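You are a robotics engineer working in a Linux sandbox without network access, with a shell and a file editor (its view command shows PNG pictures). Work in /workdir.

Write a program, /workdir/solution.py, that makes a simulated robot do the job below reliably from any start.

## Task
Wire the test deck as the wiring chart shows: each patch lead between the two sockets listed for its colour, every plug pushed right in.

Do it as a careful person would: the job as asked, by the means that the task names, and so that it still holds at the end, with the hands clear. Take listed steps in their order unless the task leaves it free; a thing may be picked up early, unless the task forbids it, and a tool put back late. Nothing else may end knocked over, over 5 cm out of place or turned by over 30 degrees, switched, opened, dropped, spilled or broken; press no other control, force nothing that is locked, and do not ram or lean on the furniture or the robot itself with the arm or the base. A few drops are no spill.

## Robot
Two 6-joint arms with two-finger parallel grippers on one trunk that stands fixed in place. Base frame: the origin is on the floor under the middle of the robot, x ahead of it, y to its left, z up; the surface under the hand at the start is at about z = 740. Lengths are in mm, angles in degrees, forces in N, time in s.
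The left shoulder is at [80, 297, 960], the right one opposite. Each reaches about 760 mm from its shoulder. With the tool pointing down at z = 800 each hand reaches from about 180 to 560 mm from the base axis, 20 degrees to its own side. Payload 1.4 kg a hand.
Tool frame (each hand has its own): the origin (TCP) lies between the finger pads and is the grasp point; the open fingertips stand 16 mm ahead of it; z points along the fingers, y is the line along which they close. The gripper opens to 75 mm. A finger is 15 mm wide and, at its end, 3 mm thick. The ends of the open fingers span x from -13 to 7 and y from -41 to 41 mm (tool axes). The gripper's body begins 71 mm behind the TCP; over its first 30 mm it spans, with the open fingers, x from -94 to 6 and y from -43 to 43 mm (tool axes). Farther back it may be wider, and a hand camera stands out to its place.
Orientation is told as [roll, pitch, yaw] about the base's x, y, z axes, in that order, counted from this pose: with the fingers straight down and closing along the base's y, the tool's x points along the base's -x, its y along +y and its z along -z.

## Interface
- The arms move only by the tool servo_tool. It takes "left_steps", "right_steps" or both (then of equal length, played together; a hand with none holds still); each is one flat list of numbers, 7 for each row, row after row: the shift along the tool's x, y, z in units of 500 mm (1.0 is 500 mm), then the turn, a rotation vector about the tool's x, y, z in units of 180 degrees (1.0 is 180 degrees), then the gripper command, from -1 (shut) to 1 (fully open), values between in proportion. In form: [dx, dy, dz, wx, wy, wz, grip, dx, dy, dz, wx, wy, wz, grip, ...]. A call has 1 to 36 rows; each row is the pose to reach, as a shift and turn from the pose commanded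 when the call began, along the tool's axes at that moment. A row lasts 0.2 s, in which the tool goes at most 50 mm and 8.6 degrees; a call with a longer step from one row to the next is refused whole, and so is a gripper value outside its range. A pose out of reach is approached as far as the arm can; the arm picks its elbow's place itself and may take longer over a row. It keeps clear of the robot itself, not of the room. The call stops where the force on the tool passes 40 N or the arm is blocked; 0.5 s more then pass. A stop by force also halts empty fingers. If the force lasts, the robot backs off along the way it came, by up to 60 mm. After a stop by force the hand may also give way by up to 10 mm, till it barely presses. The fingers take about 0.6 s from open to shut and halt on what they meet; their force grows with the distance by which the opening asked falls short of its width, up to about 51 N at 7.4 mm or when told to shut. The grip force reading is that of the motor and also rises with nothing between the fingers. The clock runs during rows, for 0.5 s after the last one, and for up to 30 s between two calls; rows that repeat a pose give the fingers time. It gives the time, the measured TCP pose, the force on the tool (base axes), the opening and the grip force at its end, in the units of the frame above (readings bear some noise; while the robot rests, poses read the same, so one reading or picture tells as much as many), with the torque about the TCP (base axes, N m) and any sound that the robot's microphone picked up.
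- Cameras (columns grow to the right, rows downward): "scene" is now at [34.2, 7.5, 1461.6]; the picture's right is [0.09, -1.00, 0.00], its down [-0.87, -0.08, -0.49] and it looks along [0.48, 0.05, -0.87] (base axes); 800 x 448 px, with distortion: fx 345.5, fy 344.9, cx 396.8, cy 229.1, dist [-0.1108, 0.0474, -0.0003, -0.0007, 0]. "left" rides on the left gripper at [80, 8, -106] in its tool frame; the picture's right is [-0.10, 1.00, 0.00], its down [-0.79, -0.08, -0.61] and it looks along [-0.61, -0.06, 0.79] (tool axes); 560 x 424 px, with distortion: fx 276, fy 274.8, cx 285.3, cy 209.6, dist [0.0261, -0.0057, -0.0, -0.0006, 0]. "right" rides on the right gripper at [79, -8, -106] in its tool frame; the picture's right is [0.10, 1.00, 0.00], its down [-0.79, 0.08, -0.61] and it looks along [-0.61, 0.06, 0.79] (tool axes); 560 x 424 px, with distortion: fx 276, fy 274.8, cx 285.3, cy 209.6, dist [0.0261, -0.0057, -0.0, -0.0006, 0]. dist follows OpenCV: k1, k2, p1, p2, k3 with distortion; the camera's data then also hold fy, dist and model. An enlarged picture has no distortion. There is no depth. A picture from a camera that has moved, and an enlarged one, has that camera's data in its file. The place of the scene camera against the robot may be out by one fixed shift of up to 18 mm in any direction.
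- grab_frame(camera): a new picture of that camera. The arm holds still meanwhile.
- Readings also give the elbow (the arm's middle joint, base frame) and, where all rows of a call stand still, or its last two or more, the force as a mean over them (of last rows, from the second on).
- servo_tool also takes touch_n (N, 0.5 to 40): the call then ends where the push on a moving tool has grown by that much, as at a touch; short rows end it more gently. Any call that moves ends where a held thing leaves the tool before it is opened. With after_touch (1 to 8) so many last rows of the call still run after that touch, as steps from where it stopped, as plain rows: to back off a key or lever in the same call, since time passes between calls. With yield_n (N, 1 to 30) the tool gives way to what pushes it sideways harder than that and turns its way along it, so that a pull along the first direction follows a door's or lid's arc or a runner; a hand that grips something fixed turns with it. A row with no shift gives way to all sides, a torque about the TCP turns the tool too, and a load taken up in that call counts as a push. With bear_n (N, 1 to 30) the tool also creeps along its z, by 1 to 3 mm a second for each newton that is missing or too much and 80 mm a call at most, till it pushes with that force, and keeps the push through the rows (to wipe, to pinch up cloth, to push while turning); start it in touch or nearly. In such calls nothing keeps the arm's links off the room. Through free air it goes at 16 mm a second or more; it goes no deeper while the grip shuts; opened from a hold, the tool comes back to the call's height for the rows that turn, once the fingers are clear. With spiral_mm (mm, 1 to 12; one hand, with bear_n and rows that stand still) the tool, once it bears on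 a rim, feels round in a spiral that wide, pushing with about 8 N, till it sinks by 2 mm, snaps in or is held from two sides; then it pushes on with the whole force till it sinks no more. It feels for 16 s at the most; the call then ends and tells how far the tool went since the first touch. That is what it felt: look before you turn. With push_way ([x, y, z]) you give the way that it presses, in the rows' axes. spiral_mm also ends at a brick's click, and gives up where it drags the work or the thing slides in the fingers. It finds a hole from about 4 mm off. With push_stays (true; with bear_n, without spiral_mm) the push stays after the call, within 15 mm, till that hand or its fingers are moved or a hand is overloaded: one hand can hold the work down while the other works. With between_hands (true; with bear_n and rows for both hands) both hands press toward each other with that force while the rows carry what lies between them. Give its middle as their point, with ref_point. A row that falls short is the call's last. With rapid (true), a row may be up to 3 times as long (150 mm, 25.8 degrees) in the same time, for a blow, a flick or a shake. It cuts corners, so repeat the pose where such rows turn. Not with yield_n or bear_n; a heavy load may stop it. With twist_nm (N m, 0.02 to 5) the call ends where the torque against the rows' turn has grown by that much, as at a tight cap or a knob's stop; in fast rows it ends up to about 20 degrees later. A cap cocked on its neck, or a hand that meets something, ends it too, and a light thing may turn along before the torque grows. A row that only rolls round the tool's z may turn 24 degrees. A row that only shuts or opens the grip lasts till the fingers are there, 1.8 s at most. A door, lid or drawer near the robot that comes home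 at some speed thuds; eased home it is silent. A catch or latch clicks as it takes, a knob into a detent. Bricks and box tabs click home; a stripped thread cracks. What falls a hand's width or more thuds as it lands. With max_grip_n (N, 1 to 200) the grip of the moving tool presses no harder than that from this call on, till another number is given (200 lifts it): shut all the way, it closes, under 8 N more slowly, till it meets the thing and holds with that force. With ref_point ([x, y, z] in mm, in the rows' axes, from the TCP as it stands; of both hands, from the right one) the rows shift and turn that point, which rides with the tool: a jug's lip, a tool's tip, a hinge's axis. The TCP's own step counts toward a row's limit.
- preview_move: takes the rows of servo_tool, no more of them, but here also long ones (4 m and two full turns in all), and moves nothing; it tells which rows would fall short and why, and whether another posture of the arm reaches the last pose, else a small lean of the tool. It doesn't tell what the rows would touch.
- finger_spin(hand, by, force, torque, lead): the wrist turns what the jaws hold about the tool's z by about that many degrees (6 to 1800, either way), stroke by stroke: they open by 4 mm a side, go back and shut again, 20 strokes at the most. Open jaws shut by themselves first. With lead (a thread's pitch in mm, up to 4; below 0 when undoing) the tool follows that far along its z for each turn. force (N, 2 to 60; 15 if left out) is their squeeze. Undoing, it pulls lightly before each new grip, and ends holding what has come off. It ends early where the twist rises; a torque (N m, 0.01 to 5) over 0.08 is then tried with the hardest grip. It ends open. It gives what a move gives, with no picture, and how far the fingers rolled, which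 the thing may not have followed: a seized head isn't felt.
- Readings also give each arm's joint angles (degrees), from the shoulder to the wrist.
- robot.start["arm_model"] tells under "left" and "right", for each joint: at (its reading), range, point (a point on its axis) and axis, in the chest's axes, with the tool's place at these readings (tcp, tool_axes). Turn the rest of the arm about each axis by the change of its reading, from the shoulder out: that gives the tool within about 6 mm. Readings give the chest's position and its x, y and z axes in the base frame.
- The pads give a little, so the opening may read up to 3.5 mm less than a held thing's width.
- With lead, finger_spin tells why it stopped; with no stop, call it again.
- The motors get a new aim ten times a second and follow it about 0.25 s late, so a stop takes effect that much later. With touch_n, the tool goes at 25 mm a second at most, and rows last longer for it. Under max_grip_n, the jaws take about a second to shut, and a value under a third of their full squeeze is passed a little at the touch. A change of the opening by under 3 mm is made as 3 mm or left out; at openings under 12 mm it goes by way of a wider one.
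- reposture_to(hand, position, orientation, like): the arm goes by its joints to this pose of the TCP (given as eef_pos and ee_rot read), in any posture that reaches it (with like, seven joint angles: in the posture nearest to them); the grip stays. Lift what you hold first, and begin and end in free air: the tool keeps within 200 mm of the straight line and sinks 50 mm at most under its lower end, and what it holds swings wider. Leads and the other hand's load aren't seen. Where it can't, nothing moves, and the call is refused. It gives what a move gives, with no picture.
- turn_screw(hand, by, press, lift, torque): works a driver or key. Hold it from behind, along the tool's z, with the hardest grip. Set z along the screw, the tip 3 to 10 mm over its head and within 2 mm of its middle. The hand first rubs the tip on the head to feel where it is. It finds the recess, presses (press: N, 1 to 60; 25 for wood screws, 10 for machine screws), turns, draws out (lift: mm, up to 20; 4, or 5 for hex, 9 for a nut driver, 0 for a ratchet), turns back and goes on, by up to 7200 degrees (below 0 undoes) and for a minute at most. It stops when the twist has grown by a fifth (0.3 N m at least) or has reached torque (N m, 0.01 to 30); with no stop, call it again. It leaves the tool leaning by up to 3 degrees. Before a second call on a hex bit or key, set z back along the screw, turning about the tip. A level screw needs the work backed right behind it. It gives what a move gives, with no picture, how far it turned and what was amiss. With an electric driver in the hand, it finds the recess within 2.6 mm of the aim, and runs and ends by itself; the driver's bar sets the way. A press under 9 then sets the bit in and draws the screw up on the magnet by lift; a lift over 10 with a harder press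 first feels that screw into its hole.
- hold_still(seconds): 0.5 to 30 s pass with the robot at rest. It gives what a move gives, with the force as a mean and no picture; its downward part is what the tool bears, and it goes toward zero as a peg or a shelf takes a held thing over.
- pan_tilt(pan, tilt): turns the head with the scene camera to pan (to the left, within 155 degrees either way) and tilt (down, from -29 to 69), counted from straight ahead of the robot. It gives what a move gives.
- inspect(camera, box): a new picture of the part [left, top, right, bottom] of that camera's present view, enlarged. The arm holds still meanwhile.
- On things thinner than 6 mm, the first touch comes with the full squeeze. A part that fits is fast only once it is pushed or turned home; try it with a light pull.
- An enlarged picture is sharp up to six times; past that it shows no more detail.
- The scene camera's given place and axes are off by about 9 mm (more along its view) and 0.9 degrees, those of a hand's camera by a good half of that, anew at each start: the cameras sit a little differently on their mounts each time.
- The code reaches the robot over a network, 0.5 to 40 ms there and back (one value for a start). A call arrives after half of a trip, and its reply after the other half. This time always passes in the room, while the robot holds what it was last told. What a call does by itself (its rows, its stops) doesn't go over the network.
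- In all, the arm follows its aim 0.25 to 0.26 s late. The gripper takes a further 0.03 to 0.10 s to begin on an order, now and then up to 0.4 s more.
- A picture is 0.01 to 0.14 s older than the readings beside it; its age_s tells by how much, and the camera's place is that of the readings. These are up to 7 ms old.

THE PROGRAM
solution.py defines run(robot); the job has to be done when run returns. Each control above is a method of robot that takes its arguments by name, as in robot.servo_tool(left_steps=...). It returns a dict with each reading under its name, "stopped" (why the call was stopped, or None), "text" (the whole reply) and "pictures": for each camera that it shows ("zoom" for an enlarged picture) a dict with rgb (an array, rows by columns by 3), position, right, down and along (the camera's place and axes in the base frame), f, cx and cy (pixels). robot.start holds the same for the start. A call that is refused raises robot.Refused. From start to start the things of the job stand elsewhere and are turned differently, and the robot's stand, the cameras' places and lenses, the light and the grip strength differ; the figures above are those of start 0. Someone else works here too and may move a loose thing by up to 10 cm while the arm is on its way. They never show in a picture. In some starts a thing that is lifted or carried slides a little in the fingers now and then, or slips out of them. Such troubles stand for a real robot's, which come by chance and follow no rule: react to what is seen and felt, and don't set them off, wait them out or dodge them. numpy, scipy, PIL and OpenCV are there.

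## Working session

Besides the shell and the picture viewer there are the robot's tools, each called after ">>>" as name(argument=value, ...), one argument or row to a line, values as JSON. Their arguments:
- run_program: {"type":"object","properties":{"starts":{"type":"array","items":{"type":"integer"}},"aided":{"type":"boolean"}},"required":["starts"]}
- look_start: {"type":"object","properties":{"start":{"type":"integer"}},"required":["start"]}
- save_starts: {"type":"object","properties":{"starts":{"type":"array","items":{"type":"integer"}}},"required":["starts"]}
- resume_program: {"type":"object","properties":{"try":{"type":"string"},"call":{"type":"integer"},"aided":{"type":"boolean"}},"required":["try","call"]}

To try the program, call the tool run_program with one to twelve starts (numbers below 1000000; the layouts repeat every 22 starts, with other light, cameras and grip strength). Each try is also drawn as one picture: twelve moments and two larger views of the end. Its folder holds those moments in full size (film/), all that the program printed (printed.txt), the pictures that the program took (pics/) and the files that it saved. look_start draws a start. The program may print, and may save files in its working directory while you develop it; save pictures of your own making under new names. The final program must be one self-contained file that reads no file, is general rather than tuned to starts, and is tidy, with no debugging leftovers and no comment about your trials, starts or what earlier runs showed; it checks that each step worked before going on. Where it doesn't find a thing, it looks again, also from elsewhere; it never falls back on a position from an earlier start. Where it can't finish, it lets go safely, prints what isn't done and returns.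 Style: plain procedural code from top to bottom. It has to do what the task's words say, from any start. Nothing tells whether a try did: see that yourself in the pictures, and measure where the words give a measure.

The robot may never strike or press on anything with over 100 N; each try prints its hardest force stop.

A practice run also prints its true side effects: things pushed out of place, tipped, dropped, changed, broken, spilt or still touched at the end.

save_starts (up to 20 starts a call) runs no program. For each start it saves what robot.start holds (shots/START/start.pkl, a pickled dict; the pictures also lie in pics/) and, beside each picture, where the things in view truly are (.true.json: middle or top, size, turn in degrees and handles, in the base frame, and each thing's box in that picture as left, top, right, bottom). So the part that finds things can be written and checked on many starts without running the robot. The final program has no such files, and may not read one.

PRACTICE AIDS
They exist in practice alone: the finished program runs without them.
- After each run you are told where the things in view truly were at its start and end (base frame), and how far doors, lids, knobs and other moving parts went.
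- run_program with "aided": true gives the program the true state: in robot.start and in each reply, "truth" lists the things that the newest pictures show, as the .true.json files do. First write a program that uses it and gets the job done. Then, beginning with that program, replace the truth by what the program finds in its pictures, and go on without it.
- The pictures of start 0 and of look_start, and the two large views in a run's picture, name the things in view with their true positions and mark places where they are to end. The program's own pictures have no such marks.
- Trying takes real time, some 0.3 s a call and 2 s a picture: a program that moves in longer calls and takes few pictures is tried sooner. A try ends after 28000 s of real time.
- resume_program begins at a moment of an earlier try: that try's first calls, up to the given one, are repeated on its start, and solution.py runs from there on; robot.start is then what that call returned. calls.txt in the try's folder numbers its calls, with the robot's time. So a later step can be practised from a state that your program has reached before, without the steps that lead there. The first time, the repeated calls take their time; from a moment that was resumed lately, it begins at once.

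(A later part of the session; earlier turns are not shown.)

```bash
cd /workdir; ls runs/014_start26; for k in 26 27 28 29; do echo == $k; cat runs/014_start$k/log.txt; done
```

```text
calls.txt
film
film.png
h0.pkl
h0.png
h1.pkl
h1.png
h2.pkl
h2.png
h3.pkl
h3.png
log.txt
o1.png
o2.png
pics
printed.txt
solution.py
state.pkl
trace.txt
== 26
chart 0.94 True 1.00
   plugs red 0.99 379,355 w166 c0.03 | 0.96 367,304 w168 c0.01 | 0.24 710,260 w262 c0.41
   plugs orange 0.95 587,-234 w198 c0.17 | 0.95 571,-185 w198 c0.00 | 0.33 598,-232 w2 c0.19
   plugs yellow 0.95 293,-318 w180 c0.00 | 0.94 292,-266 w182 c0.00 | 0.37 246,483 w188 c0.00
   plugs green 0.95 518,-277 w196 c0.02 | 0.92 535,-326 w196 c0.00 | 0.33 546,-325 w0 c0.01
   plugs blue 0.93 458,422 w210 c0.00 | 0.93 433,467 w210 c0.33 | 0.25 553,528 w10 c0.00
   plugs purple 0.92 542,406 w162 c0.06 | 0.91 558,455 w162 c0.14 | 0.29 660,419 w336 c0.00
   plugs white 0.87 390,-225 w148 c0.00 | 0.85 418,-181 w148 c0.00 | 0.40 206,-411 w74 c0.49
   plugs black 0.88 586,313 w190 c0.00 | 0.85 579,364 w190 c0.09 | 0.47 550,223 w4 c0.44
  sight left ((37), ([9. , 1.1, 5.1]))
  sight left ((33), ([ 3. ,  1.6, -0.2]))
  sight left ((44), ([ 2.7, -2.3, -1. ]))
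  sight left ((40), ([ 0.5,  0. , -0.1]))
  sight left ((33), ([ 0.3, -1.3, -0.4]))
  sight left ((33), ([ 0.6, -1.5,  0.7]))
  sight left ((33), ([ 1.9, -0.6, -0.9]))
  sight left ((40), ([-0.1, -1.3, -0.3]))
  sight left ((25), ([-0.9, -0.3, -0.9]))
  sight left ((33), ([-0.2,  0.5,  0.2]))
white [[0.9900000095367432, 0.9900000095367432, 0.9900000095367432], [0.9399999976158142, 0.949999988079071, 0.9399999976158142], [1.0399999618530273, 1.0399999618530273, 1.0399999618530273], [0.9900000095367432, 0.9900000095367432, 0.9900000095367432], [1.0099999904632568, 1.0099999904632568, 1.0099999904632568], [0.9399999976158142, 0.9399999976158142, 0.9399999976158142], [0.9599999785423279, 0.9599999785423279, 0.9700000286102295], [1.0299999713897705, 1.0399999618530273, 1.0299999713897705], [1.0499999523162842, 1.059999942779541, 1.0499999523162842], [1.0499999523162842, 1.0499999523162842, 1.0499999523162842]]
  sight right ((35), ([-4.3, 14.3, -0.9]))
  sight right ((34), ([-1.2,  3. ,  0.3]))
  sight right ((42), ([ 0.9, -5.2,  1. ]))
  sight right ((37), ([ 0.2,  0.5, -0.1]))
  sight right ((32), ([-0.9, -0.3,  0.2]))
  sight right ((33), ([-0.6, -0.6,  1. ]))
  sight right ((36), ([ 0.6, -1.1, -0.2]))
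  sight right ((43), ([-0.9, -0.5, -0.2]))
  sight right ((27), ([-0.8,  0.7, -0. ]))
  sight right ((37), ([-2.2,  0.9,  0.8]))
white [[0.9700000286102295, 0.9700000286102295, 0.9700000286102295], [0.949999988079071, 0.9399999976158142, 0.9399999976158142], [1.0099999904632568, 1.0099999904632568, 1.0], [0.9700000286102295, 0.9599999785423279, 0.9599999785423279], [1.0499999523162842, 1.0499999523162842, 1.0399999618530273], [1.0, 1.0, 1.0], [0.949999988079071, 0.9399999976158142, 0.9399999976158142], [1.0499999523162842, 1.0499999523162842, 1.0499999523162842], [1.0, 1.0, 1.0], [1.059999942779541, 1.0499999523162842, 1.059999942779541]]
fit 20 2.82 0.73 [-0.3 -0.2 -0.1  0.1  0.4  0.2 -0.6 -0. ] 
 [-0.8 -0.6  0.4  2.5  1.2 -2.1  0.   0.1  0.2  0.9  0.3  0.   3.8 -0.8  1.7 -0.7 -0.2  0.1] 
 [ 1.6 -0.5 -0.  -0.2  0.9  1.2 -0.   0.2  0.1  1.   0.4  0.  -7.4  6.6  3.4 -0.1  0.2 -0.2] [ 14.2 -12.3  -0.1  -0.5]
calls 55 87.18
white namespace(cost=np.float32(0.0), plug=namespace(score=np.float32(0.87358826), at=([ 390., -225.,  746.]), way=148, crowd=np.float32(0.0)), hand='right', lean=0, backward=False)
   plugs white 0.86 389,-225 w148 c0.00 | 0.80 416,-181 w148 c0.01 | 0.27 429,-188 w322 c0.02
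   err [(([-0.7,  7.3,  0.1]), (1.4659721767057476))]
   plugs white 0.84 389,-224 w146 c0.00 | 0.58 417,-180 w148 c0.04 | 0.21 432,-188 w338 c0.06
   err [(([-0.2,  7.8,  0.1]), (-0.5340278232942524))]
   down [-5.1  4.7 -1.3] None
   grip 10.90 56.00
   held h0 [(([ 1.1, -4.6, 11.1]), (91.13917202634137), (1.5288330968837391))]
   held h1 [(([ 8.1, -9. , 13.3]), (91.74440881630602), (1.9262838549004746))]
  other [(([-135.7, -146.1,  -26.1]), (-98.46597217670575)), (([-149.5,  -86.6,  122.9]), (-129.46597217670575))] -160
   edge 124.85 25.34 [0.6, -0.7, -0.1] 11.20
   edge 100.47 19.43 [-0.1, -0.5, 1.3] 11.20
   edge 92.72 19.50 [-0.5, -0.6, 2.6] 11.20
   edge 88.17 19.07 [-1.1, -0.1, 1.9] 11.20
   edge 78.19 19.13 [-1.6, 0.2, 3.9] 11.20
   edge 69.51 20.01 [-3.0, 0.9, 5.0] 11.20
   edge 67.03 18.56 [-3.2, -0.4, 5.7] 11.20
   edge 64.07 18.15 [-4.4, 1.1, 6.7] 11.20
   held h2 [(([ 2.1, -6.3, 15.5]), (74.0083100163191), (3.7702133724405402))]
   held h3 [(([ 0.3, -8.7, 14.8]), (74.52198583833601), (3.7657906924765148))]
SETBACK the right hand can't reach [347.   7. 870.]
calls 93 161.92
== 27
chart 0.94 True 1.00
   plugs red 0.96 269,180 w182 c0.00 | 0.93 268,232 w182 c0.00 | 0.24 706,206 w256 c0.47
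   plugs orange 0.93 513,-250 w182 c0.00 | 0.93 514,-302 w182 c0.00 | 0.19 653,-287 w28 c0.00
   plugs yellow 0.93 410,-351 w148 c0.00 | 0.93 384,-396 w148 c0.00 | 0.40 235,424 w188 c0.00
   plugs green 0.91 570,-346 w182 c0.00 | 0.91 573,-398 w184 c0.01 | 0.27 706,-385 w20 c0.00
   plugs blue 0.91 377,407 w200 c0.36 | 0.80 360,456 w198 c0.01 | 0.28 377,462 w18 c0.01
   plugs purple 0.91 642,381 w162 c0.07 | 0.89 626,331 w162 c0.15 | 0.32 748,346 w342 c0.00
   plugs white 0.88 326,-310 w204 c0.00 | 0.87 304,-263 w204 c0.00 | 0.40 190,-470 w82 c0.43
   plugs black 0.88 549,272 w210 c0.00 | 0.85 522,316 w212 c0.00 | 0.54 537,161 w2 c0.44
  sight left ((36), ([ -2.7, -27.1,  -1.6]))
  sight left ((31), ([-4.5, -4.2, -0.8]))
  sight left ((40), ([2.2, 7.2, 1.6]))
  sight left ((37), ([-0. ,  0.4, -0.5]))
  sight left ((32), ([-0.1, -0.7, -0.2]))
  sight left ((31), ([ 0.4, -0.4,  0.4]))
  sight left ((30), ([ 1.8,  0.1, -0.6]))
  sight left ((39), ([-0.1, -0.4,  0.1]))
  sight left ((25), ([-0. ,  0.6, -0.1]))
  sight left ((30), ([-0.3,  0.5,  0.6]))
white [[1.0, 1.0, 1.0], [1.0299999713897705, 1.0299999713897705, 1.0299999713897705], [1.0199999809265137, 1.0199999809265137, 1.0199999809265137], [1.0, 1.0, 1.0], [0.9700000286102295, 0.9700000286102295, 0.9700000286102295], [1.0199999809265137, 1.0199999809265137, 1.0199999809265137], [1.100000023841858, 1.090000033378601, 1.090000033378601], [1.0, 1.0, 1.0], [0.9900000095367432, 0.9800000190734863, 0.9800000190734863], [0.9900000095367432, 0.9900000095367432, 0.9900000095367432]]
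  sight right ((40), ([-1.3, -1.9,  5.4]))
  sight right ((32), ([ 3.8, -1.6, -0.1]))
  sight right ((43), ([-4. ,  0.3, -3.3]))
  sight right ((37), ([-0.4,  1.3, -1. ]))
  sight right ((31), ([-2.1, -1.1,  0.2]))
  sight right ((33), ([-1.5, -1.1,  1. ]))
  sight right ((35), ([-2. , -4.1, -1.4]))
  sight right ((43), ([-1.6, -2.1, -0.1]))
  sight right ((27), ([ 0.8,  1. , -0.6]))
  sight right ((35), ([-1.7,  0.7,  0.1]))
white [[1.0199999809265137, 1.0199999809265137, 1.0199999809265137], [1.0399999618530273, 1.0299999713897705, 1.0299999713897705], [0.9599999785423279, 0.949999988079071, 0.949999988079071], [1.0199999809265137, 1.0199999809265137, 1.0199999809265137], [0.9800000190734863, 0.9800000190734863, 0.9800000190734863], [0.949999988079071, 0.949999988079071, 0.949999988079071], [0.9800000190734863, 0.9800000190734863, 0.9800000190734863], [1.0499999523162842, 1.0499999523162842, 1.0499999523162842], [0.9300000071525574, 0.9200000166893005, 0.9100000262260437], [1.0399999618530273, 1.0399999618530273, 1.0499999523162842]]
fit 20 2.56 0.79 [ 0.5  0.1 -0.5  0.3  0.1 -0.2 -0.2  0.1] 
 [  0.3  -0.1  -0.7  -0.4   0.7   0.9   0.    0.1   0.1   0.9   0.4   0.  -10.4  -4.6   4.8   0.2   0.2   0.1] 
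 [ 0.3 -0.8  0.3 -1.2  1.4 -0.4  0.   0.2  0.1  1.   0.3  0.   4.5 -3.  -4.9  0.5 -0.5  0.2] [-10.2 -12.1  -0.3   0.8]
calls 55 82.71
purple namespace(cost=np.float32(23.279957), plug=namespace(score=np.float32(0.9116746), at=([642., 381., 746.]), way=162, crowd=np.float32(0.07466597)), hand='left', lean=36, backward=False)
   plugs purple 0.87 640,384 w160 c0.00 | 0.84 623,335 w158 c0.01 | 0.31 655,378 w168 c0.00
   err [(([2.1, 1.9, 0.3]), (-0.8210708297163194))]
   plugs purple 0.76 638,382 w160 c0.00 | 0.55 620,336 w168 c0.03 | 0.24 667,372 w350 c0.00
   err [(([0.1, 0.4, 0.3]), (-0.8210708297163194))]
   down [  1.3   1.  -15.6] stopped in row 2 (left hand): the force on the tool changed by as much as was asked; the commanded pose now lies on the row's line, as far along as the tool got
   grip 0.00 44.70
SETBACK the fingers didn't close on its plug
calls 66 93.56
== 28
chart 0.93 True 1.00
   plugs red 0.99 335,160 w152 c0.00 | 0.98 359,206 w152 c0.01 | 0.19 511,429 w86 c0.73
   plugs orange 0.95 576,-331 w190 c0.00 | 0.94 585,-382 w190 c0.14 | 0.20 713,-369 w14 c0.00
   plugs yellow 0.41 747,332 w-2 c0.00 | 0.41 450,335 w-8 c0.12 | 0.30 265,338 w6 c0.02
   plugs green 0.89 621,-444 w170 c0.00 | 0.77 615,-495 w168 c0.00 | 0.32 633,-445 w166 c0.00
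   plugs blue 0.95 299,285 w178 c0.00 | 0.92 301,337 w178 c0.01 | 0.19 444,317 w318 c0.27
   plugs purple 0.95 597,242 w152 c0.04 | 0.94 612,292 w154 c0.04 | 0.27 712,242 w330 c0.00
   plugs white 0.91 310,-288 w170 c0.00 | 0.88 301,-339 w168 c0.00 | 0.35 711,-314 w154 c0.15
   plugs black 0.91 557,172 w190 c0.00 | 0.90 560,129 w192 c0.00 | 0.54 564,61 w2 c0.45
  sight left ((38), ([ 9.1, -9.3,  3.5]))
  sight left ((26), ([3.4, 2.1, 1.1]))
  sight left ((39), ([-4.3, -2.7, -2.6]))
  sight left ((37), ([-1. , -1.7, -1.5]))
  sight left ((30), ([-2.4,  0.4,  1. ]))
  sight left ((36), ([-1.9,  0.6,  1. ]))
  sight left ((37), ([-2. ,  3.2, -0. ]))
  sight left ((43), ([-1.2,  1.8,  0.4]))
  sight left ((23), ([ 0.7, -0.9,  0.2]))
  sight left ((40), ([-2.1, -0.6,  0.8]))
white [[0.9900000095367432, 0.9900000095367432, 0.9900000095367432], [1.0700000524520874, 1.059999942779541, 1.059999942779541], [0.9399999976158142, 0.9300000071525574, 0.9300000071525574], [0.9700000286102295, 0.9700000286102295, 0.9700000286102295], [1.0, 1.0, 1.0], [1.0800000429153442, 1.0800000429153442, 1.0800000429153442], [0.9100000262260437, 0.9100000262260437, 0.9100000262260437], [1.0199999809265137, 1.0199999809265137, 1.0199999809265137], [1.0099999904632568, 1.0099999904632568, 1.0099999904632568], [1.0, 1.0, 1.0]]
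  sight right ((34), ([16.6, -3.2,  3.2]))
  sight right ((30), ([ 3.2, -0.1,  0.8]))
  sight right ((43), ([-1.6, -0.5, -0.7]))
  sight right ((35), ([ 0.6, -0.4, -0.2]))
  sight right ((28), ([ 0.1,  0.6, -0.2]))
  sight right ((26), ([0.2, 0.7, 0.7]))
  sight right ((30), ([ 1.7, -0.9, -1.3]))
  sight right ((34), ([-0.5,  1.1, -0.6]))
  sight right ((22), ([-0.6,  0.8, -0.6]))
  sight right ((28), ([-0.6, -0.3, -0.1]))
white [[1.0499999523162842, 1.0499999523162842, 1.0399999618530273], [1.0, 0.9900000095367432, 0.9900000095367432], [1.0800000429153442, 1.0800000429153442, 1.0700000524520874], [0.9100000262260437, 0.9100000262260437, 0.8999999761581421], [0.9900000095367432, 0.9800000190734863, 0.9800000190734863], [0.9800000190734863, 0.9800000190734863, 0.9800000190734863], [1.090000033378601, 1.090000033378601, 1.0800000429153442], [1.0199999809265137, 1.0199999809265137, 1.0199999809265137], [1.0, 1.0099999904632568, 1.0099999904632568], [0.9399999976158142, 0.9399999976158142, 0.9399999976158142]]
fit 20 2.11 0.76 [ 0.3  0.2 -0.3 -0.2  0.4 -0.  -0.5  0.2] 
 [ 2.  -0.5 -0.4 -2.1  1.7  1.2  0.   0.2  0.1  1.   0.3  0.   2.  -0.3 -4.3 -0.2 -0.1 -0.6] 
 [-1.3 -0.3 -0.2  1.3  1.  -0.3  0.   0.2  0.3  0.9  0.3  0.  -3.2 -4.3  1.3  0.4 -0.1  0.4] [15.1  4.9  0.2  0.9]
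calls 55 85.00
SETBACK its plugs are out of reach
calls 55 85.00
== 29
chart 0.92 True 1.00
   plugs red 0.97 305,165 w144 c0.01 | 0.96 275,123 w144 c0.00 | 0.19 479,414 w86 c0.76
   plugs orange 0.94 594,-388 w196 c0.01 | 0.94 580,-338 w196 c0.01 | 0.34 605,-387 w0 c0.04
   plugs yellow 0.96 279,-510 w168 c0.00 | 0.93 291,-459 w164 c0.00 | 0.46 235,324 w176 c0.00
   plugs green 0.87 617,-463 w194 c0.02 | 0.84 631,-513 w194 c0.03 | 0.32 748,-481 w20 c0.00
   plugs blue 0.97 318,254 w160 c0.00 | 0.96 337,302 w160 c0.15 | 0.22 440,262 w332 c0.00
   plugs purple 0.98 521,289 w156 c0.03 | 0.91 543,336 w158 c0.43 | 0.33 534,284 w148 c0.03
   plugs white 0.89 355,-407 w166 c0.00 | 0.85 368,-357 w166 c0.00 | 0.33 551,30 w268 c0.53
   plugs black 0.91 500,163 w198 c0.00 | 0.88 516,114 w196 c0.00 | 0.39 530,47 w0 c0.42
  sight left ((35), ([-12.7, -13.5,   1.2]))
  sight left ((28), ([ 2.5, -2. , -0.6]))
  sight left ((38), ([-5. ,  1.5, -0.2]))
  sight left ((36), ([-0.4, -0.6, -0.7]))
  sight left ((28), ([-1. ,  0.6,  0.3]))
  sight left ((36), ([-0.8, -0.3,  1.2]))
  sight left ((39), ([-0.1,  2.5, -0.7]))
  sight left ((45), ([-1. ,  0.2,  0.5]))
  sight left ((24), ([ 0.1, -0.7,  0. ]))
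  sight left ((41), ([-1.3, -1.5,  0.5]))
white [[0.9900000095367432, 0.9900000095367432, 0.9900000095367432], [0.949999988079071, 0.9399999976158142, 0.9399999976158142], [1.0099999904632568, 1.0099999904632568, 1.0099999904632568], [0.9900000095367432, 0.9800000190734863, 0.9900000095367432], [1.0099999904632568, 1.0099999904632568, 1.0099999904632568], [1.0399999618530273, 1.0399999618530273, 1.0399999618530273], [0.9700000286102295, 0.9700000286102295, 0.9700000286102295], [1.0199999809265137, 1.0299999713897705, 1.0299999713897705], [0.8700000047683716, 0.8700000047683716, 0.8700000047683716], [1.0099999904632568, 1.0099999904632568, 1.0099999904632568]]
  sight right ((34), ([-3.5, -9.2,  6.8]))
  sight right ((37), ([ 1.4, -4.5,  0.6]))
  sight right ((42), ([ 2.4,  1.5, -2.9]))
  sight right ((38), ([ 0.4, -1.1, -1.8]))
  sight right ((35), ([ 2.9,  1.2, -0.3]))
  sight right ((35), ([2.1, 2.2, 1.8]))
  sight right ((35), ([ 3.5, -0.7, -2.2]))
  sight right ((43), ([1. , 1.8, 1.6]))
  sight right ((30), ([-0.7,  1.2, -0.1]))
  sight right ((32), ([0.3, 1.2, 0.2]))
white [[0.9399999976158142, 0.9399999976158142, 0.9399999976158142], [1.059999942779541, 1.059999942779541, 1.059999942779541], [0.9800000190734863, 0.9800000190734863, 0.9700000286102295], [0.949999988079071, 0.9399999976158142, 0.9399999976158142], [1.0, 1.0, 1.0], [1.059999942779541, 1.059999942779541, 1.059999942779541], [1.0, 1.0, 1.0], [1.0299999713897705, 1.0199999809265137, 1.0199999809265137], [0.9399999976158142, 0.9399999976158142, 0.9399999976158142], [1.0399999618530273, 1.0499999523162842, 1.0499999523162842]]
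fit 20 3.12 0.94 [ 0.9  0.4 -0.2 -0.1  0.4 -0.1 -0.7  0.3] 
 [ 1.7 -1.1  0.8 -0.9 -0.4  0.8  0.   0.3  0.   0.9  0.3  0.  -0.6  4.6 -0.1 -0.4 -0.2 -0.2] 
 [-1.8 -0.4  0.9  3.5  1.2  0.5  0.   0.1  0.3  0.9  0.3  0.   4.8  1.8 -0.8  0.4 -0.5  0.3] [-5.6 -6.7 -0.6  1.2]
calls 55 85.35
purple namespace(cost=(2.053731906186485), plug=namespace(score=np.float32(0.9769558), at=([521., 289., 746.]), way=156, crowd=np.float32(0.030693538)), hand='left', lean=0, backward=False)
   plugs purple 0.98 520,289 w156 c0.00 | 0.95 542,336 w156 c0.37 | 0.34 531,285 w148 c0.00
   err [(([  1.5, -16.5,   0.6]), (-2.216908733048456))]
   plugs purple 1.00 520,288 w156 c0.00 | 0.76 542,335 w158 c0.38 | 0.22 563,270 w338 c0.00
   err [(([  2. , -17. ,   0.6]), (-2.216908733048456))]
   down [-2.2  0.9  0.1] None
   grip 10.50 57.90
   held h0 [(([10.5, 14.2, 10.9]), (90.04580374458622), (-2.1632805316089527))]
   held h1 [(([ 7.1, 15.8, 15.3]), (91.92352897383458), (-1.8225914445943394))]
  other [(([-104.4,  -38.4,  -26.6]), (91.21690873304844)), (([-137.3,  -89.1,  118.7]), (113.21690873304846))] -10.00
   edge -44.92 127.71 [1.9, -2.9, 0.3] 11.20
   held h2 [(([-0.7, 12.5, 15.7]), (91.54490674417478), (-2.0702047557937973))]
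   held h3 [(([-0.9, 13.5, 16.5]), (90.66971869779977), (-2.136960954931405))]
SETBACK the left hand can't reach [ 351. -136.  881.]
calls 84 142.27
```

```bash
cd /workdir/dev; cat p_base.py p_arm.py
```

```text
"""Wires the test deck with the patch leads as the wiring chart shows.

The plugs lie flat and have to go in upright. So each lead is laid out in front of the deck, a plug is gripped
across its body, the other hand's fingers turn it in that grip till it points down, and it is pushed home.
Lengths are in mm and angles in degrees. A pose is a position and a matrix whose columns are the tool's axes.
"""
from types import SimpleNamespace

import cv2
import numpy as np
from scipy.optimize import least_squares, linear_sum_assignment
from scipy.spatial.transform import Rotation

SIDE = {"left": 1, "right": -1}
OTHER = {"left": "right", "right": "left"}
UP = np.array([0.0, 0.0, 1.0])
FINGERS_DOWN = np.diag([-1.0, 1.0, -1.0])
JOINT_LOW = np.array([-145, -85, 25, -85, 5, -115])
JOINT_HIGH = np.array([170, 115, 172, 85, 175, 115])

# The deck's frame has its origin on the top between the two rows of sockets, x to the rear and y to the left.
TABLE_Z, DECK_Z = 740.0, 772.0
DECK_FRONT, DECK_REAR, DECK_HALF = -87.0, 124.0, 180.0
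SOCKETS = np.array([[50.0 if n < 8 else -50.0, (3.5 - n % 8) * 44, 0] for n in range(16)])

# A plug's measures from the middle of its body.
BODY_RADIUS, BODY_END, PIN_RADIUS, PIN_END = 6.0, 13.0, 2.0, 29.0

S = SimpleNamespace()


# ---------------------------------------------------------------- geometry

def turn(axis, degrees):
    c, s = np.cos(np.radians(degrees)), np.sin(np.radians(degrees))
    rows = {"x": [[1, 0, 0], [0, c, -s], [0, s, c]], "y": [[c, 0, s], [0, 1, 0], [-s, 0, c]], "z": [[c, -s, 0], [s, c, 0], [0, 0, 1]]}
    return np.array(rows[axis])


def spin(vector):
    return cv2.Rodrigues(np.radians(vector))[0]


def spin_between(start, end):
    """The rotation vector, in the start's axes, that leads from one set of axes to another."""
    return Rotation.from_matrix(start.T @ end).as_rotvec(degrees=True)


def facing(heading, lean=0.0, roll=0.0):
    """Tool axes with the fingers down, then tipped ahead by lean; the camera looks toward heading."""
    return turn("z", heading) @ turn("y", -lean) @ turn("x", roll) @ FINGERS_DOWN


def bearing(vector):
    return np.degrees(np.arctan2(vector[1], vector[0]))


def length(vector):
    return np.linalg.norm(vector, axis=-1)


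def ramp(value, low, high):
    return np.clip((value - low) / (high - low), 0, 1)


def on_deck(points):
    return S.deck_origin + np.asarray(points) @ S.deck_axes.T


def in_deck(points):
    return (points - S.deck_origin) @ S.deck_axes


# ---------------------------------------------------------------- pictures

def as_view(picture):
    axes = np.column_stack([picture["right"], picture["down"], picture["along"]])
    return {"rgb": picture["rgb"], "at": np.array(picture["position"], float), "axes": axes,
            "f": picture["f"], "centre": np.array([picture["cx"], picture["cy"]])}


def project(view, points):
    d = (points - view["at"]) @ view["axes"]
    return view["centre"] + view["f"] * d[..., :2] / np.maximum(d[..., 2:], 1.0)


def onto_level(view, pixels, z):
    xy = (pixels - view["centre"]) / view["f"]
    rays = np.concatenate([xy, np.ones_like(xy[..., :1])], -1) @ view["axes"].T
    return view["at"] + rays * (z - view["at"][2]) / rays[..., 2:]


def level_grid(x_range, y_range, z, step=1.0):
    """Points of a level plane, laid out as the robot sees them: x falls with the rows and y with the columns."""
    x, y = np.meshgrid(np.arange(x_range[1], x_range[0], -step), np.arange(y_range[1], y_range[0], -step), indexing="ij")
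    return np.dstack([x, y, np.full_like(x, z)])


def sample(views, grid):
    """The colours that the views show at the grid's points, and which of the points they show."""
    picture = np.zeros(grid.shape[:2] + (3,), np.float32)
    best = np.zeros(grid.shape[:2], np.float32)
    for view in views:
        u, v = np.moveaxis(project(view, grid).astype(np.float32), -1, 0)
        height, width = view["rgb"].shape[:2]
        inside = np.minimum(np.minimum(u, width - 1 - u), np.minimum(v, height - 1 - v))
        better = inside > best
        picture[better] = cv2.remap(view["rgb"], u, v, cv2.INTER_LINEAR)[better]
        best[better] = inside[better]
    return picture, best > 0


def grey(picture):
    return np.log(picture.astype(np.float32).mean(2) + 12)


def peaks(score, count, apart):
    score, found = score.astype(np.float32), []
    for _ in range(count):
        _, value, _, (col, row) = cv2.minMaxLoc(score)
        found.append((row, col, value))
        cv2.circle(score, (col, row), apart, -1e6, -1)
    return found


def summit(score):
    """The place of a score's peak, to a fraction of a pixel, and its height; 0 if it lies on the border."""
    row, col, value = peaks(score, 1, 1)[0]
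    if not (0 < row < score.shape[0] - 1 and 0 < col < score.shape[1] - 1):
        return np.zeros(2), 0
    lines = score[row - 1:row + 2, col], score[row, col - 1:col + 2]
    return np.array([row, col]) + [(a - c) / (2 * (a - 2 * b + c) - 1e-9) for a, b, c in lines], value


# ---------------------------------------------------------------- the arms

# An arm's errors: 6 joint offsets, 6 sags under the hand's weight, and its camera's shift and turn on the mount.
USUAL_ERRORS = np.array([0] * 6 + [0, 0.2, 0.2, 0.9, 0.35, 0] + [0] * 6)
ERROR_SPREAD = np.array([1.5] * 6 + [0.01, 0.3, 0.3, 0.3, 0.3, 0.1] + [6] * 3 + [0.6] * 3)


class Setback(Exception):
    """A step didn't work; the message tells what."""


def chain(hand, joints):
    """The tool's pose at these joint angles, and the lever of the hand's weight about each joint."""
    side = SIDE[hand]
    links = [([60, 300 * side, 960], "z", -side, 0), ([20, 0, 0], "y", 1, 0), ([0, 0, 264], "y", 1, 90),
             ([245, 0, 60], "y", 1, 90), ([0, 0, -74], "x", side, 90), ([0, 0, 0], "z", side, 0)]
    point, axes, points, hinges = np.zeros(3), np.eye(3), [], []
    for (link, axis, sense, zero), angle in zip(links, joints):
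        point = point + axes @ link
        points.append(point)
        hinges.append(sense * axes[:, "xyz".index(axis)])
        axes = axes @ turn(axis, sense * (angle - zero))
    arms, hinges = point + axes @ [-4, 0, -56] - points, np.array(hinges)
    return point + axes @ [-44, 0, -166.3], axes @ FINGERS_DOWN, (arms[:, 0] * hinges[:, 1] - arms[:, 1] * hinges[:, 0]) / 200


def joints_for(hand, position, axes):
    """The joint angles for a pose, or None if it is out of reach."""
    side, forearm = SIDE[hand], np.hypot(245, 60)
    wrist = position + axes @ [-44, 0, -166.3] - [60, 300 * side, 960]
    m = turn("z", -bearing(wrist)) @ axes @ FINGERS_DOWN
    pitch = np.arctan2(m[0, 2], m[2, 2])
    out, up = length(wrist[:2]) - 20 + 74 * np.sin(pitch), wrist[2] + 74 * np.cos(pitch)
    span = np.hypot(out, up)
    if not 20 < span < 264 + forearm:
        return None
    shoulder = np.pi / 2 - np.arctan2(up, out) - np.arccos((264 ** 2 + span ** 2 - forearm ** 2) / (2 * 264 * span))
    elbow = np.pi - np.arccos((264 ** 2 + forearm ** 2 - span ** 2) / (2 * 264 * forearm)) + np.arctan2(60, 245)
    return np.degrees([-side * np.radians(bearing(wrist)), shoulder, elbow, pitch + np.pi - shoulder - elbow,
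                       np.pi / 2 - side * np.arcsin(np.clip(m[1, 2], -1, 1)), side * np.arctan2(m[1, 0], m[1, 1])])


def true_pose(hand, joints, errors, base):
    position, axes, _ = chain(hand, joints + errors[:6] + errors[6:12] * chain(hand, joints)[2])
    return turn("z", base[3]) @ (position - [400, 0, 0]) + [400, 0, 0] + base[:3], turn("z", base[3]) @ axes


def read_joints(hand, position, axes):
    """What the joints read when the tool truly has this pose, or None if it is out of reach."""
    back, errors = turn("z", -S.base[3]), S.errors[hand]
    joints = joints_for(hand, back @ (position - [400, 0, 0] - S.base[:3]) + [400, 0, 0], back @ axes)
    return None if joints is None else joints - errors[:6] - errors[6:12] * chain(hand, joints)[2]


def room(hand, position, axes):
    """How far the nearest joint stays from its limit in this pose."""
    joints = read_joints(hand, position, axes)
    return -90 if joints is None else min((joints - JOINT_LOW).min(), (JOINT_HIGH - joints).min())


def joints_now(hand):
    return np.delete(S.now[hand + "_joint angles"], 2)


def pose(hand):
    return true_pose(hand, joints_now(hand), S.errors[hand], S.base)


def outward(hand, point):
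    return bearing(point - [60, 300 * SIDE[hand], 0])


def play(rows, **options):
    """Sends rows of (shift, turn) for each hand, with the grip that it has been given."""
    steps = {hand + "_steps": [float(x) for shift, angle in own for x in (*shift / 500, *angle / 180, S.opening[hand] / 37.5 - 1)]
             for hand, own in rows.items()}
    S.now = S.robot.servo_tool(**steps, **options)
    trace(rows, options)  #DBG
    return S.now["stopped"] is None


def stay(hand, count, **options):
    return play({hand: [(np.zeros(3), np.zeros(3))] * count}, **options)


def set_grip(hand, opening, **options):
    S.opening[hand] = opening
    stay(hand, 3, **options)


def rows_along(hand, waypoints, pace):
    """Rows that lead the hand through the waypoints at most pace mm apiece: short ways straight, long ones by the joints."""
    joints = joints_now(hand)
    origin, start, _ = chain(hand, joints)
    track = [(origin, start)]
    for goal in waypoints:
        target = read_joints(hand, *goal)
        if target is None:
            raise Setback(f"the {hand} hand can't reach {goal[0].round()}")
        (position, axes), end = track[-1], chain(hand, target)[:2]
        angle, count = spin_between(axes, end[1]), 0
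        while True:
            count += 1
            shares = np.arange(count + 1) / count
            if length(end[0] - position) < 150 and abs(target - joints).max() < 45:
                leg = [(position + share * (end[0] - position), axes @ spin(share * angle)) for share in shares]
            else:
                leg = [chain(hand, joints + share * (target - joints))[:2] for share in shares]
            if all(length(a[0] - b[0]) < pace and np.trace(a[1].T @ b[1]) > 1 + 2 * np.cos(np.radians(8)) for a, b in zip(leg, leg[1:])):
                break
        track, joints = track + leg[1:], target
    return track


def move(paths, pace=45, **options):
    """Leads each of the hands through its list of poses; tells whether nothing stopped them."""
    tracks = {hand: rows_along(hand, waypoints, pace) for hand, waypoints in paths.items()}
    count = max(len(track) for track in tracks.values()) + 1
    for first in range(0, count - 1, 20):
        rows = {}
        for hand, track in tracks.items():
            (origin, start), *rest = (track + track[-1:] * count)[first:min(first + 21, count)]
            rows[hand] = [(start.T @ (position - origin), spin_between(start, axes)) for position, axes in rest]
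        if not play(rows, **options):
            return False
    return True


def settle(hand, position, axes, within=1.0):
    """Nudges the soft arm till it rests at the pose; tells how far off it is."""
    for _ in range(4):
        here, now = pose(hand)
        if length(here - position) < within and length(spin_between(now, axes)) < 1.5 or not move({hand: [(position, axes)]}, 20):
            break
    return length(pose(hand)[0] - position)


def placed(view, position, axes, mount):
    """The view, which is given in the tool's frame, for a tool at this pose and a camera this far off its mount."""
    return {**view, "at": position + axes @ (view["at"] + mount[:3]), "axes": axes @ spin(mount[3:]) @ view["axes"]}


def tool_view(hand, box):
    """A new picture of the hand's camera, with the camera's nominal pose in the tool's frame."""
    reply = S.robot.inspect(camera=hand, box=box)
    S.truth = reply.get("truth")  #DBG
    view = as_view(reply["pictures"]["zoom"])
    position, axes, _ = chain(hand, joints_now(hand))
    return {**view, "at": axes.T @ (view["at"] - position), "axes": axes.T @ view["axes"]}


def look(hand, box=(0, 0, 560, 424)):
    return placed(tool_view(hand, list(box)), *pose(hand), S.errors[hand][12:])
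```

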